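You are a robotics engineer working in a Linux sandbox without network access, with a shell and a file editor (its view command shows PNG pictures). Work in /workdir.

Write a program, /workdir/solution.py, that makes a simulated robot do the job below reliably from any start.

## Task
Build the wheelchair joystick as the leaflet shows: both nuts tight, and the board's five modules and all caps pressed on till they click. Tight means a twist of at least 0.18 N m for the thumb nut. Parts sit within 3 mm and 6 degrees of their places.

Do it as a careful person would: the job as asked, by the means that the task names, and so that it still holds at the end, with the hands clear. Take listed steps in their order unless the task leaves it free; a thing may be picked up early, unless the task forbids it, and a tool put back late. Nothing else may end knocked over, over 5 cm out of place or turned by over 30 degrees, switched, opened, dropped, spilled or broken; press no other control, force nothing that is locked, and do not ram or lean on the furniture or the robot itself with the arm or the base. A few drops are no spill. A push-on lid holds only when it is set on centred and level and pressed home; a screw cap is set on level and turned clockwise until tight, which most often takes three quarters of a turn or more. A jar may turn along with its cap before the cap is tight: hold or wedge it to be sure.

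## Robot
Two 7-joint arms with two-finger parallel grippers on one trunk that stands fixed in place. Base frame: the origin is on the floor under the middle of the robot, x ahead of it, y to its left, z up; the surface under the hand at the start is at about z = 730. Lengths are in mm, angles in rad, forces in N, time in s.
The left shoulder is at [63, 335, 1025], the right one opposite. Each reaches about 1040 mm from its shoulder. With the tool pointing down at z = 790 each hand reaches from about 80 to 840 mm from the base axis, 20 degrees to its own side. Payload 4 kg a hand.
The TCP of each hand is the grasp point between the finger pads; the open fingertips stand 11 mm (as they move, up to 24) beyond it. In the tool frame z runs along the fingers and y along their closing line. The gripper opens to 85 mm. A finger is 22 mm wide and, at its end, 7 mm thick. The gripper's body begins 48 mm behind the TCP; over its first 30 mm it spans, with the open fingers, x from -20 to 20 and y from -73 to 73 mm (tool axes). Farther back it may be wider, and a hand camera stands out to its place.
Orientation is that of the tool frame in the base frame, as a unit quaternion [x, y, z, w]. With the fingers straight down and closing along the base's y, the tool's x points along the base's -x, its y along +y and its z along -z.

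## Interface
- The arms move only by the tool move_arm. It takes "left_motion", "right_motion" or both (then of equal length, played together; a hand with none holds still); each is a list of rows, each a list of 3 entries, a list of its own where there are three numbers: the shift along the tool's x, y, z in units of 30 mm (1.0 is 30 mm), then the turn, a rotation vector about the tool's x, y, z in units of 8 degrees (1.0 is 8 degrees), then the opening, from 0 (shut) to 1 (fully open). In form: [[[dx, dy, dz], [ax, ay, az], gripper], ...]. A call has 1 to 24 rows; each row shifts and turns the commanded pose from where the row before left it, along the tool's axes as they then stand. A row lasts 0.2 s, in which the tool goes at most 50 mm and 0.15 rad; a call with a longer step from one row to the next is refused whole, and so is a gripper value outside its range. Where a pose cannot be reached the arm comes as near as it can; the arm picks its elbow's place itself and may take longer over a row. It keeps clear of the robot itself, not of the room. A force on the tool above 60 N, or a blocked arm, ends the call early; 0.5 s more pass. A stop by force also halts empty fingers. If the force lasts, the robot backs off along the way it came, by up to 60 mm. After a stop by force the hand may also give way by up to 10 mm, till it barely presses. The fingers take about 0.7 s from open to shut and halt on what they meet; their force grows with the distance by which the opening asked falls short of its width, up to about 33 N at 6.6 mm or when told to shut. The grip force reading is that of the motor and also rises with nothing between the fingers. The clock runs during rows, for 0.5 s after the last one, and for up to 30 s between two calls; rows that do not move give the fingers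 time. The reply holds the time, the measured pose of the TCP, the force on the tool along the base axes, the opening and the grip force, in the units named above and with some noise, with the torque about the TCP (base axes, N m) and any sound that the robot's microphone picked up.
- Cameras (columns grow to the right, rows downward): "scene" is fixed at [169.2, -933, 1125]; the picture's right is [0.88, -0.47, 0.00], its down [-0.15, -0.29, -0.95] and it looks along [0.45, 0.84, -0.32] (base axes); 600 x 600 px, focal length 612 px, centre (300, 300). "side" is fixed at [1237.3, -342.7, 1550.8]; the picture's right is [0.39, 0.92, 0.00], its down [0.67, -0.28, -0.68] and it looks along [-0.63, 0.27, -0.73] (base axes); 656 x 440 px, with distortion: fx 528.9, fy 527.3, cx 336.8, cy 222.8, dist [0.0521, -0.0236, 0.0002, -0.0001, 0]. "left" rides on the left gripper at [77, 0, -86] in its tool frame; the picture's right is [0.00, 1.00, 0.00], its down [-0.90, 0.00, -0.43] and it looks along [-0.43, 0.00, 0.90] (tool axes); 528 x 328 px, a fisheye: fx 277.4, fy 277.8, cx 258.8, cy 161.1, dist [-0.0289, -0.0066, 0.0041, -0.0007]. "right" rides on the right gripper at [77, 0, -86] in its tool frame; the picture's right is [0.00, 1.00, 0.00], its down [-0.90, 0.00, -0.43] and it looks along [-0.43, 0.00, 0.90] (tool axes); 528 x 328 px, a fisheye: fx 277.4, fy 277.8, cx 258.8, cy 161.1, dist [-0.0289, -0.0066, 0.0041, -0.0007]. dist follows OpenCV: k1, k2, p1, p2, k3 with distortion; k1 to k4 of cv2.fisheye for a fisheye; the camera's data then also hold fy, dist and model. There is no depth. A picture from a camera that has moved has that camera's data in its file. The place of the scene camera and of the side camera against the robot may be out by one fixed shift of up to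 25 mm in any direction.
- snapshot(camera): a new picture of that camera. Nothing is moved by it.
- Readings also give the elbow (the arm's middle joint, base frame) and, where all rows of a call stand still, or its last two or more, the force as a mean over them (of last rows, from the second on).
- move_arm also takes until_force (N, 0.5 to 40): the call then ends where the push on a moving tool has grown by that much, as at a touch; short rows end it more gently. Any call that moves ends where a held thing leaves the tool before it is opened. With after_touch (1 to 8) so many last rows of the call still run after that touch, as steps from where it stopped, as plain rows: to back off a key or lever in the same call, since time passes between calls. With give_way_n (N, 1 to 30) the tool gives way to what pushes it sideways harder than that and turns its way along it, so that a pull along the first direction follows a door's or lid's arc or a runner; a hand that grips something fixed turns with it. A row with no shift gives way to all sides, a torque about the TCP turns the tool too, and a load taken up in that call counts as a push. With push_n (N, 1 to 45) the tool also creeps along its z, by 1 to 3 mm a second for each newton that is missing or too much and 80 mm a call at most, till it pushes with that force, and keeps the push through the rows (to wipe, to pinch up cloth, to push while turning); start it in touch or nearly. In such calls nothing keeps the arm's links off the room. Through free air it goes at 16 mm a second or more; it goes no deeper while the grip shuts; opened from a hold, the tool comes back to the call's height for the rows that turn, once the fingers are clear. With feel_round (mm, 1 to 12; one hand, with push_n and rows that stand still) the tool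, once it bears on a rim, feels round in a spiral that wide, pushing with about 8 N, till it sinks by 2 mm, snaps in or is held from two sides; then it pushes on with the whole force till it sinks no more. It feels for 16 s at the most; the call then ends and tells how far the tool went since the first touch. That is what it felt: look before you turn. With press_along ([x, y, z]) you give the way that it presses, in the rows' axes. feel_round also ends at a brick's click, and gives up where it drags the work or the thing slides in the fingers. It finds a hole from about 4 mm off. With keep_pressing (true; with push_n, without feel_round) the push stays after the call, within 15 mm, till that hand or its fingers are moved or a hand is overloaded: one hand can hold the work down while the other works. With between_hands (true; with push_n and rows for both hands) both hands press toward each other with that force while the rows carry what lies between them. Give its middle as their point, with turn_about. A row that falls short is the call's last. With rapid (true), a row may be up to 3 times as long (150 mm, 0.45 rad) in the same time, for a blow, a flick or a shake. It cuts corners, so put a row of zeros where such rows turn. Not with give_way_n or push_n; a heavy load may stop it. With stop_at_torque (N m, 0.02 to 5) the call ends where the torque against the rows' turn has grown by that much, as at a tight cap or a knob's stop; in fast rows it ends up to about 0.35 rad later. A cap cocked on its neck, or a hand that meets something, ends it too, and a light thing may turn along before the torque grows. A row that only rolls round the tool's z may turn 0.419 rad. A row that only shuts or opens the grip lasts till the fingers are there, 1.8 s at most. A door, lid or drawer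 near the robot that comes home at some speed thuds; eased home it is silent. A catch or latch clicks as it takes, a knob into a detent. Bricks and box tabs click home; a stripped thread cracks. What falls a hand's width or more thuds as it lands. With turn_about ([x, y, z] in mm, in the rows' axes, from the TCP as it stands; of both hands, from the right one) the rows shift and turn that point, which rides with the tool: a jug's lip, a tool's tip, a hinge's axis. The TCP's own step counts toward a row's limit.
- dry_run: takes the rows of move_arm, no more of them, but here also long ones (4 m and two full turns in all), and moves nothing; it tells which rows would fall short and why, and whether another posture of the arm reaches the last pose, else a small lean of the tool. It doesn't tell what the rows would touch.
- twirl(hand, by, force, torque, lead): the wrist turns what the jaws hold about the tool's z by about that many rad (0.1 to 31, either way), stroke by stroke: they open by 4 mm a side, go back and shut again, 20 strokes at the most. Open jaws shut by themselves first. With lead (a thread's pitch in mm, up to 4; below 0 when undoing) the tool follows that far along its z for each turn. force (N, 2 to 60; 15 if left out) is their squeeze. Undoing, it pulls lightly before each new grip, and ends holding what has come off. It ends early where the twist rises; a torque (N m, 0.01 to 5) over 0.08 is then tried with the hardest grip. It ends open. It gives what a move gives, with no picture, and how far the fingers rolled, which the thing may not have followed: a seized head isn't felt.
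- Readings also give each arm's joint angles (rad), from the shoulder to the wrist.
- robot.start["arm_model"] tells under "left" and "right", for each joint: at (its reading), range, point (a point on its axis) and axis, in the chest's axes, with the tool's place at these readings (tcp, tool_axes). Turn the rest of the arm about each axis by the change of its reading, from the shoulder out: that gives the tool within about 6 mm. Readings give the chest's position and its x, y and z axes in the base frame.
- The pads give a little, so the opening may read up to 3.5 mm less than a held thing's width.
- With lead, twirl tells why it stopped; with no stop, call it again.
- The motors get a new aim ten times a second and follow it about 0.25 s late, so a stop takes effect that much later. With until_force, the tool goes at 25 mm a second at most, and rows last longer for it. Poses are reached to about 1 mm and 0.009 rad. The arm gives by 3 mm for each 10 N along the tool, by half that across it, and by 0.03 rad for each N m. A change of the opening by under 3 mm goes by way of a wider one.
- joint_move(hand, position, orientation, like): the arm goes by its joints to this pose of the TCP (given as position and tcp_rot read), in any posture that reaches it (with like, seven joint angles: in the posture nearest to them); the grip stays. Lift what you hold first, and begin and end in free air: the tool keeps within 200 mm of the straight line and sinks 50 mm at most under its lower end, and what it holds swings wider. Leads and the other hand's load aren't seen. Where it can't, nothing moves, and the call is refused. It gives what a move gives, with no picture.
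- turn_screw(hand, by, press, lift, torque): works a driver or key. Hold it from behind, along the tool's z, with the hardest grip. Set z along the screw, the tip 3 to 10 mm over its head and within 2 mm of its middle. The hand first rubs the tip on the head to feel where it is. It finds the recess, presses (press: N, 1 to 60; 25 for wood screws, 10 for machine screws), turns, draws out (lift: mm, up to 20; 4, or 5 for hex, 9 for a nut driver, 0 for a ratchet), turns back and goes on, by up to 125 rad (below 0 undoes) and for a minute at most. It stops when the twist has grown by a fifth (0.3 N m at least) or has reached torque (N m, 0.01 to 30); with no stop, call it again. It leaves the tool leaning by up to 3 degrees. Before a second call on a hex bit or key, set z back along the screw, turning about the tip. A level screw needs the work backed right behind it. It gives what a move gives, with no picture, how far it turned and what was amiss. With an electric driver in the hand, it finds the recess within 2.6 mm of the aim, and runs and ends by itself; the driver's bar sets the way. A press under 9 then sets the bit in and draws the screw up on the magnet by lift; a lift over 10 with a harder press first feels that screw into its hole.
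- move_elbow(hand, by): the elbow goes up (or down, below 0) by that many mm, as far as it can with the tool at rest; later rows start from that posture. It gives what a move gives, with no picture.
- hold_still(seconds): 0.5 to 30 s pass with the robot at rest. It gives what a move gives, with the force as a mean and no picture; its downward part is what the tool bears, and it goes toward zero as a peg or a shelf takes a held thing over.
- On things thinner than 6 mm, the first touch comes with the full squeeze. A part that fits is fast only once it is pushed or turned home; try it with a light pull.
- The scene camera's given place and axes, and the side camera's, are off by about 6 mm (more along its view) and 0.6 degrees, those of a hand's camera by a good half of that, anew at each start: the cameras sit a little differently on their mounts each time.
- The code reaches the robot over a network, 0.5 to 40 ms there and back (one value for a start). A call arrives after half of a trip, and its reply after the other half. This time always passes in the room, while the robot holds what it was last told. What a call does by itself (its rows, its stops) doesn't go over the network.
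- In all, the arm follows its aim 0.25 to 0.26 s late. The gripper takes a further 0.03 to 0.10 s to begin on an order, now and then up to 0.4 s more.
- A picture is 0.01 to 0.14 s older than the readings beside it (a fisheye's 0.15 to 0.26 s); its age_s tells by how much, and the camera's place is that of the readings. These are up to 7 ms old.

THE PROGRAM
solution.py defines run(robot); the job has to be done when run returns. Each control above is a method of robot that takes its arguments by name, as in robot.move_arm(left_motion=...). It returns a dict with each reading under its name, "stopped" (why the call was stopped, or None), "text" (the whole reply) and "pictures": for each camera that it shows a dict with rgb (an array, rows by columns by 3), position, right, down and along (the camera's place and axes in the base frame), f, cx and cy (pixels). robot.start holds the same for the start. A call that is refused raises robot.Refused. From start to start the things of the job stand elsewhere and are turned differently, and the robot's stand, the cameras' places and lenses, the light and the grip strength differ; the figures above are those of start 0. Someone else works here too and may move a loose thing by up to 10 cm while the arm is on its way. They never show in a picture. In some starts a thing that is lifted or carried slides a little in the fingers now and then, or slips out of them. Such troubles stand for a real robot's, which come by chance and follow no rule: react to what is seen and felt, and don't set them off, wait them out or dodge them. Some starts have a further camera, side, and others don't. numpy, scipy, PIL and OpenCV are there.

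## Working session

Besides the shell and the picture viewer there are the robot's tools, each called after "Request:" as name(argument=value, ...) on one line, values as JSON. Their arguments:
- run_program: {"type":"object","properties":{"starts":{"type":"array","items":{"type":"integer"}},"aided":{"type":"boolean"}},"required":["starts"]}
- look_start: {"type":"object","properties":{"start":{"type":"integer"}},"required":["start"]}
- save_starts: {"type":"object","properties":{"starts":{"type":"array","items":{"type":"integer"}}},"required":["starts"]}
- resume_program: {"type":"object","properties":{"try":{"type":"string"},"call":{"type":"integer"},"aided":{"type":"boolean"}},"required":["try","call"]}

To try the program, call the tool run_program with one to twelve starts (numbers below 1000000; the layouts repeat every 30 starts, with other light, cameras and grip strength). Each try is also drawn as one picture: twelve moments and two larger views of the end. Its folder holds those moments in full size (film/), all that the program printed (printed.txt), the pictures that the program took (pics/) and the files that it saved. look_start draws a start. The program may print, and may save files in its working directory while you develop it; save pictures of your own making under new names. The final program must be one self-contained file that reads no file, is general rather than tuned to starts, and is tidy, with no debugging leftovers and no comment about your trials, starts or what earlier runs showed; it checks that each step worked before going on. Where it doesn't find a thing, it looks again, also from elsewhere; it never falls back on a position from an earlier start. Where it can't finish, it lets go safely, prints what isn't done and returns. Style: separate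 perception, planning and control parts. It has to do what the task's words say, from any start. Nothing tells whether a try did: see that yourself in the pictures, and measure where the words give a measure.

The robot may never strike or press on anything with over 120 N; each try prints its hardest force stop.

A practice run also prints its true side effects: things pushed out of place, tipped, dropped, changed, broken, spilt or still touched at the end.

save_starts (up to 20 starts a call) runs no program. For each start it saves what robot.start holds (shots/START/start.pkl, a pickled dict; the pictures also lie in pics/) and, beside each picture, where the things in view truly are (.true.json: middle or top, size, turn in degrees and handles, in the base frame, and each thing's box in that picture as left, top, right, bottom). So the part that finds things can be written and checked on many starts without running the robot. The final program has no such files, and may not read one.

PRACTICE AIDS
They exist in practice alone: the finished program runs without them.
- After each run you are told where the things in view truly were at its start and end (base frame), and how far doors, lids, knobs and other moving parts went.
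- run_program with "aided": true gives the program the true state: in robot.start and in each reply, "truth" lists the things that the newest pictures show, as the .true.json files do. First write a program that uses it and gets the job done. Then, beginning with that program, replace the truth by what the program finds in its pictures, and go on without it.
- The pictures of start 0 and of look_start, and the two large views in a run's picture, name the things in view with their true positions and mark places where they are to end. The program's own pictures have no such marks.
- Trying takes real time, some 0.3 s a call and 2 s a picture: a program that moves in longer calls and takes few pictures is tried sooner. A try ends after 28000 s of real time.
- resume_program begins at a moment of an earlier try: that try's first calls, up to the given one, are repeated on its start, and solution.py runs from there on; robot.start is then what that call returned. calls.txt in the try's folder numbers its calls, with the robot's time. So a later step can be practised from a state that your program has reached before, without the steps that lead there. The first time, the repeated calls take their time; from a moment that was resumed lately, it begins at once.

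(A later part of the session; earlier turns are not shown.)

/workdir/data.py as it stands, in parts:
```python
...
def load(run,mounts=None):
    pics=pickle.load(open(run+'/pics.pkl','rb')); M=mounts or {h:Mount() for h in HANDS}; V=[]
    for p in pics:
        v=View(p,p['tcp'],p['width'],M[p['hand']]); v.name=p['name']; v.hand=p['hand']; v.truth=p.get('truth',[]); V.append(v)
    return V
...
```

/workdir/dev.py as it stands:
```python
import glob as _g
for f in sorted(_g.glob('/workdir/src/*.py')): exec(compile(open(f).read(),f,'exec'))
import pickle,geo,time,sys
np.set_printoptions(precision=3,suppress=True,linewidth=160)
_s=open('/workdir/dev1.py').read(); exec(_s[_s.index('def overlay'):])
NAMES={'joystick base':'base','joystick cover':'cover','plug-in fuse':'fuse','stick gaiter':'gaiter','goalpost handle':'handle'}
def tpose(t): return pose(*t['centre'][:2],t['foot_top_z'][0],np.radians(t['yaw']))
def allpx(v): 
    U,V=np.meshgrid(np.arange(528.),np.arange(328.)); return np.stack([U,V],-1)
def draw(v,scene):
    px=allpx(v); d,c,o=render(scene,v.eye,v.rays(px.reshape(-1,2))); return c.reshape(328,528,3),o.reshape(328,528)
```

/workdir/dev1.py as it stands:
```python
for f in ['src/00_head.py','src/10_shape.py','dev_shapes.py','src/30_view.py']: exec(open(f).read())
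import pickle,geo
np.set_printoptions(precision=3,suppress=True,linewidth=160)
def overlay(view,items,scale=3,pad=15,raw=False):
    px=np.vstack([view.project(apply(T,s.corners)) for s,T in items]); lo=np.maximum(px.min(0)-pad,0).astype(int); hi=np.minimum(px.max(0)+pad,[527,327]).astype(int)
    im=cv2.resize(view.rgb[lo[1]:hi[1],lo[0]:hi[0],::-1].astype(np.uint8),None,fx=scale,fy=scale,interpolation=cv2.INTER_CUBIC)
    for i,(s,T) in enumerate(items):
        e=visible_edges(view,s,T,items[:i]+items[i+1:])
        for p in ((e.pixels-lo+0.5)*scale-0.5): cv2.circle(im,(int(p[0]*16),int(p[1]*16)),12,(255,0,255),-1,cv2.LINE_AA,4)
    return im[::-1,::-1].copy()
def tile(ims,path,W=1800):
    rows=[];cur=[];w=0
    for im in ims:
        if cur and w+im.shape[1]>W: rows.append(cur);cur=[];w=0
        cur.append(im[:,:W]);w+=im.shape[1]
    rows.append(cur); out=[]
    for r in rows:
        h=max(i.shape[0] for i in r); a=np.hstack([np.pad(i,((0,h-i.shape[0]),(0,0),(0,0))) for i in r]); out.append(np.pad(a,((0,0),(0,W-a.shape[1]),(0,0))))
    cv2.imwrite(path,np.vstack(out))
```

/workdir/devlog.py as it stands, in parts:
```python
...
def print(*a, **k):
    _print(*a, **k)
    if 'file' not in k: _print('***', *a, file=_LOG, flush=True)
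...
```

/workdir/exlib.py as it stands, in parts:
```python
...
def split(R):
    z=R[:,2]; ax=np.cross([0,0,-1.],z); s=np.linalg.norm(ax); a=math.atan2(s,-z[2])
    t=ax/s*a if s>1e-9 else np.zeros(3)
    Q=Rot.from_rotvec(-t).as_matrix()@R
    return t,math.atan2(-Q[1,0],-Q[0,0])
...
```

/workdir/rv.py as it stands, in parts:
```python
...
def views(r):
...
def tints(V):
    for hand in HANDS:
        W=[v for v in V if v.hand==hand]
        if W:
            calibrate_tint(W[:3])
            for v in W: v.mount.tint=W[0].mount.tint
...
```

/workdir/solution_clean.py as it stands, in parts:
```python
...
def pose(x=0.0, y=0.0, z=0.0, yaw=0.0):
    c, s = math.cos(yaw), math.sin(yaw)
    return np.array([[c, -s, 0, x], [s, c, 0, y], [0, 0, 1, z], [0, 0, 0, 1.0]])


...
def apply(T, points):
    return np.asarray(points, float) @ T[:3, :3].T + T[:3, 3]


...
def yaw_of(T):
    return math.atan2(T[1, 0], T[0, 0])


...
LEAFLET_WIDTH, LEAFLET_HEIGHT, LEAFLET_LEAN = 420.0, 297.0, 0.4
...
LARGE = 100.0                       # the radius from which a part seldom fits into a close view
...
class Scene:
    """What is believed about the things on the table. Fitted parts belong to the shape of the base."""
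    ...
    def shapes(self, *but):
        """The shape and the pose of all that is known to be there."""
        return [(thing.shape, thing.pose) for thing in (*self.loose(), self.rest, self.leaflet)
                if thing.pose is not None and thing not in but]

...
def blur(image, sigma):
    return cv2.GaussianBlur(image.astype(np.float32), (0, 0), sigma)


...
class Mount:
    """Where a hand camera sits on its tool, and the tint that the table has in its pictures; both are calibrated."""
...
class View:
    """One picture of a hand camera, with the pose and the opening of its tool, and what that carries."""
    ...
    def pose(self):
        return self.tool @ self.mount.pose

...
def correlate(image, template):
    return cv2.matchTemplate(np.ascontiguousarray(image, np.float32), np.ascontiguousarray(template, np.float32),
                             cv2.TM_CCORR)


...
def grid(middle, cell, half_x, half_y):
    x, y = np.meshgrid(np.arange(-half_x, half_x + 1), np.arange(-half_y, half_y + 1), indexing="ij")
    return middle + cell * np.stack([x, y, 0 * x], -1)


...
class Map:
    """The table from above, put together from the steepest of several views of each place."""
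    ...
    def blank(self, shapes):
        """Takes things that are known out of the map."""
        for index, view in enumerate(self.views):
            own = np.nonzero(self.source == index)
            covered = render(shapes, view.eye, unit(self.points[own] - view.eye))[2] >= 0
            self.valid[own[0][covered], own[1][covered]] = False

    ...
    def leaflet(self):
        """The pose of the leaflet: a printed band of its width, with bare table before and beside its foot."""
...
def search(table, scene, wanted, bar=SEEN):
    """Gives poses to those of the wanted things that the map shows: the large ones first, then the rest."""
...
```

View /workdir/tmp/a.png

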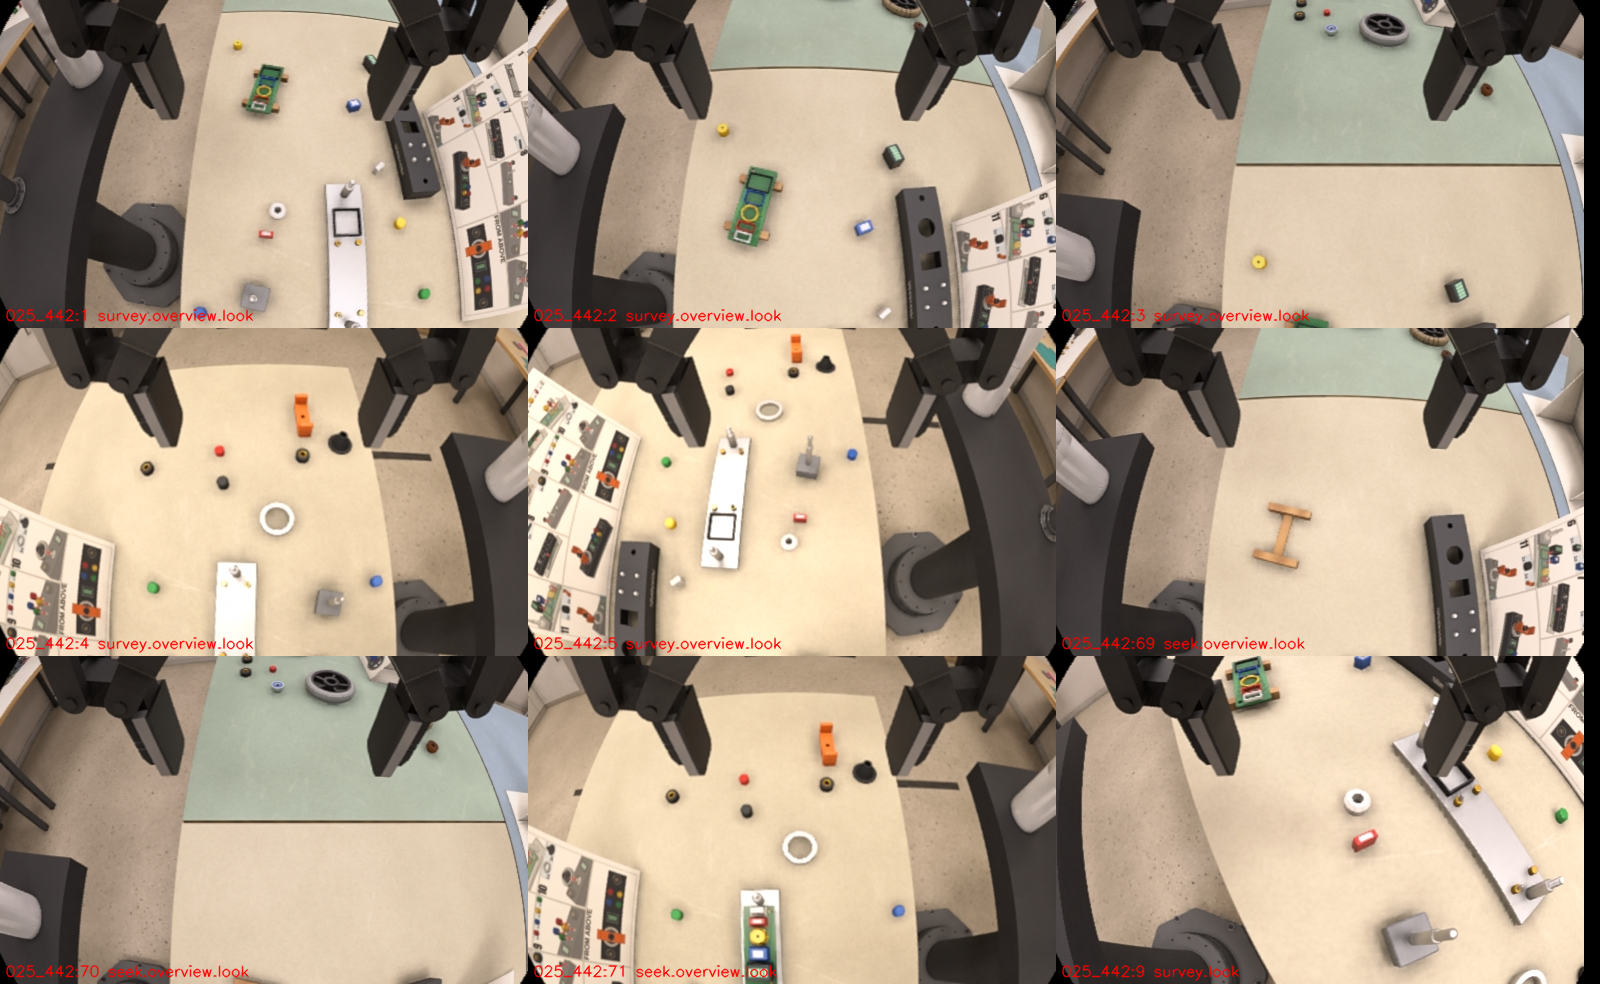

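```bash
cd /workdir && export OMP_NUM_THREADS=1 OPENBLAS_NUM_THREADS=1 && cat ds.py && cat > t64.py <<'P'
exec(open('rv.py').read().split("if __name__")[0])
for d in sorted(glob.glob('runs/0[12]*_start*')):
    s=int(d.split('start')[1])
    if s%30!=22: continue
    try:
        f=open(d+'/views.pkl','rb'); L=[]
        while True:
            try: p=pickle.load(f)
            except Exception: break
            T=p['belief'].get('leaflet')
            if T is not None:
                k=(round(T[0,3]),round(T[1,3]),round(math.degrees(yaw_of(T))))
                if k not in L: L.append(k)
        print(d,L)
    except Exception as e: print(d,e)
V=views('025_442')
table=Map(V[:6],(620,-30),(400,700)); T=table.leaflet(); print(T[:3,3],math.degrees(yaw_of(T)))
printed = np.where(table.valid, np.minimum(np.linalg.norm(table.picture, axis=-1) / 0.16 + table.white, 1), 0.5)
im=cv2.cvtColor((printed*255).astype(np.uint8),cv2.COLOR_GRAY2BGR)
def px(p): q=(p[:2]-table.points[0,0,:2])/table.CELL; return int(q[1]),int(q[0])
cv2.line(im,px(apply(T,(0,-210,0))),px(apply(T,(0,210,0))),(0,0,255),1)
cv2.imwrite('tmp/a.png',cv2.resize(im,None,fx=2.5,fy=2.5))
P
python3 t64.py; grep -o '"name": "[^"]*leaflet[^}]*}' shots/22/pics/*side*.true.json | head -2
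```

```text
exec(open('/workdir/rv.py').read().split("if __name__")[0])
SET=pickle.load(open('tmp/set.pkl','rb'))
def case(r,calibrated=False):
    raw,P=SET[r]; V=[]
    for p in raw:
        p=dict(p,rgb=cv2.imdecode(p['rgb'],1)); m=Mount()
        if calibrated: m.pose=p['mount']
        v=View(p,p['tcp'],p['width'],m); v.hand=p['hand']; v.i=len(V); v.name=p['name']; V.append(v)
    tints(V); return V,P
runs/018_start82 [(832, -2, -1)]
runs/023_start82 [(831, -2, -1)]
runs/025_start442 [(771, -55, 25), (774, -51, 25), (775, -53, 25)]
[770.605 -55.422 730.   ] 25.21014298575629
```

View /workdir/tmp/a.png

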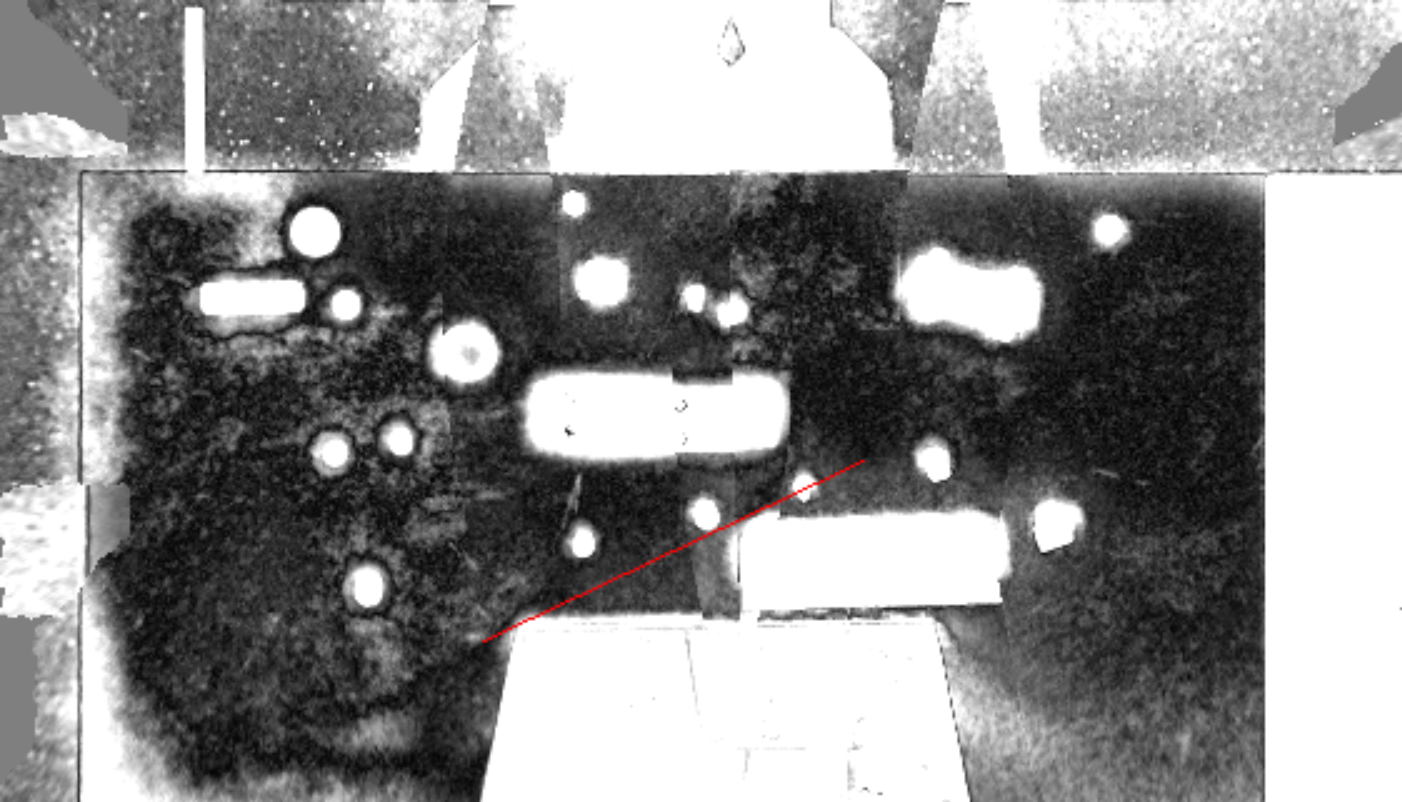

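```bash
cd /workdir && export OMP_NUM_THREADS=1 OPENBLAS_NUM_THREADS=1 && cat mkset.py; ls -d runs/0{1[4-9],2*}_start* | sed 's/.*\///; s/_start.*//' | uniq -c; python3 - <<'P'
import pickle
S=pickle.load(open('/workdir/tmp/set.pkl','rb')); print(len(S), list(S))
P
cat dev.py
```

```text
"""overview views of all runs with the best known pose of each part (from calibrated close looks)"""
exec(open('/workdir/rv.py').read().split("if __name__")[0])
import re,os
L=pickle.load(open('tmp/layouts30.pkl','rb')); out={}
if os.path.exists('tmp/set.pkl'): out=pickle.load(open('tmp/set.pkl','rb'))
CAPS={}
for r in sys.argv[1:]:
    V=views(r); n=int(r.split('_')[1])%30; P={k:T for k,T in L[n].items() if 'cap' not in k or k=='handle cap'}
    b=next(v for v in V if not v.name.split('.')[-2:] in (['overview','look'],['survey','look'])).raw['belief']
    for c in CAP_PLACES: P[c+' cap']=b[c+' cap']
    P['leaflet']=b['leaflet']
    if r=='018_62': P['yellow cap']=pose(598,-356,730)
    raw=[dict(v.raw,rgb=cv2.imencode('.png',v.raw['rgb'])[1],mount=[w for w in V if w.hand==v.hand][-1].raw['mount']) for v in V[:12]]
    out[r]=raw,P
pickle.dump(out,open('tmp/set.pkl','wb')); print(list(out))
      1 014
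      4 015
      4 016
      4 017
      8 018
     12 019
      8 020
     12 021
      4 022
      8 023
      4 024
     12 025
39 ['018_60', '018_62', '018_63', '018_77', '018_78', '018_82', '018_67', '018_81', '016_4', '016_8', '016_12', '016_14', '015_7', '015_10', '013_3', '013_5', '013_6', '023_118', '021_118', '021_91', '021_161', '021_98', '021_95', '021_119', '021_100', '021_102', '021_104', '021_114', '021_115', '021_116', '020_308', '020_323', '019_79', '019_69', '019_83', '019_80', '019_60', '019_75', '019_87']
import glob as _g
for f in sorted(_g.glob('/workdir/src/*.py')): exec(compile(open(f).read(),f,'exec'))
import pickle,geo,time,sys
np.set_printoptions(precision=3,suppress=True,linewidth=160)
_s=open('/workdir/dev1.py').read(); exec(_s[_s.index('def overlay'):])
NAMES={'joystick base':'base','joystick cover':'cover','plug-in fuse':'fuse','stick gaiter':'gaiter','goalpost handle':'handle'}
def tpose(t): return pose(*t['centre'][:2],t['foot_top_z'][0],np.radians(t['yaw']))
def allpx(v): 
    U,V=np.meshgrid(np.arange(528.),np.arange(328.)); return np.stack([U,V],-1)
def draw(v,scene):
    px=allpx(v); d,c,o=render(scene,v.eye,v.rays(px.reshape(-1,2))); return c.reshape(328,528,3),o.reshape(328,528)
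```

```bash
cd /workdir && export OMP_NUM_THREADS=1 OPENBLAS_NUM_THREADS=1 && mkdir -p tmp/lf && cat > t65.py <<'P'
"""caches, for each run, the printed map before and after the large parts are blanked"""
exec(open('rv.py').read().split("if __name__")[0])
L=pickle.load(open('tmp/layouts30.pkl','rb'))
def first(d):
    f=open(d+'/views.pkl','rb'); V=[]
    for i in range(6):
        p=pickle.load(f); p['rgb']=cv2.imdecode(p['rgb'],1); v=View(p,p['tcp'],p['width'],Mount()); v.hand=p['hand']; V.append(v)
    tints(V); return V
D=[d for d in sorted(glob.glob('runs/0[12]*_start*'),reverse=True) if d[5:8] in ('019','020','021','023','024','025')]
for d in D[int(sys.argv[1])::2]:
    try: V=first(d)
    except Exception as e: print(d,e); continue
    t=time.time(); n=int(d.split('start')[1])%30
    table=Map(V,(620,-30),(400,700)); sc=Scene(); big=[p for p in sc.parts if p.shape.radius>LARGE]
    marks=np.minimum(np.linalg.norm(table.picture, axis=-1) / 0.16 + table.white, 1); v0=table.valid.copy()
    search(table,sc,big); table.blank(sc.shapes())
    pickle.dump((marks,v0,table.valid,table.points[0,0],table.white),open('tmp/lf/'+d[5:]+'.pkl','wb'))
    print(d[5:],n,[(p.name,None if p.pose is None else round(math.dist(p.pose[:2,3],L[n][p.name][:2,3]))) for p in big],'%.0f'%(time.time()-t),flush=True)
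P
(python3 t65.py 0 > tmp/t65_0.txt 2>&1 &) ; timeout 570 python3 t65.py 1 > tmp/t65_1.txt 2>&1; cat tmp/t65_?.txt | sort | cut -c1-100
```

```text
020_start315 15 [('base', 3), ('cover', 3)] 29
020_start323 23 [('base', 5), ('cover', 3)] 27
021_start100 10 [('base', 3), ('cover', 4)] 29
021_start102 12 [('base', 3), ('cover', 4)] 28
021_start104 14 [('base', 2), ('cover', 1)] 31
021_start114 24 [('base', 3), ('cover', 4)] 28
021_start115 25 [('base', 5), ('cover', 3)] 28
021_start116 26 [('base', 6), ('cover', 3)] 32
021_start118 28 [('base', 8), ('cover', 7)] 27
021_start119 29 [('base', 5), ('cover', 4)] 29
021_start161 11 [('base', 4), ('cover', 3)] 29
021_start91 1 [('base', 3), ('cover', 3)] 28
021_start95 5 [('base', 5), ('cover', 6)] 27
021_start98 8 [('base', 4), ('cover', 3)] 28
023_start100 10 [('base', 5), ('cover', 4)] 28
023_start114 24 [('base', 2), ('cover', 4)] 28
023_start118 28 [('base', 8), ('cover', 6)] 26
023_start62 2 [('base', 4), ('cover', 3)] 26
023_start63 3 [('base', 2), ('cover', 8)] 27
023_start77 17 [('base', 2), ('cover', 2)] 29
023_start82 22 [('base', 1), ('cover', 3)] 28
023_start95 5 [('base', 5), ('cover', 8)] 30
024_start118 28 [('base', 5), ('cover', 6)] 28
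024_start63 3 [('base', 2), ('cover', 8)] 29
024_start77 17 [('base', 5), ('cover', 2)] 29
024_start95 5 [('base', 5), ('cover', 6)] 28
025_start420 0 [('base', 4), ('cover', 6)] 29
025_start422 2 [('base', 4), ('cover', 2)] 29
025_start423 3 [('base', 6), ('cover', 2)] 29
025_start426 6 [('base', 1), ('cover', 6)] 30
025_start427 7 [('base', 6), ('cover', 8)] 30
025_start435 15 [('base', 2), ('cover', 2)] 30
025_start437 17 [('base', 2), ('cover', 3)] 30
025_start438 18 [('base', 5), ('cover', 5)] 30
025_start441 21 [('base', 4), ('cover', 5)] 30
025_start442 22 [('base', 5), ('cover', 2)] 29
025_start447 27 [('base', 1), ('cover', 4)] 30
025_start449 29 [('base', 7), ('cover', 5)] 30
```

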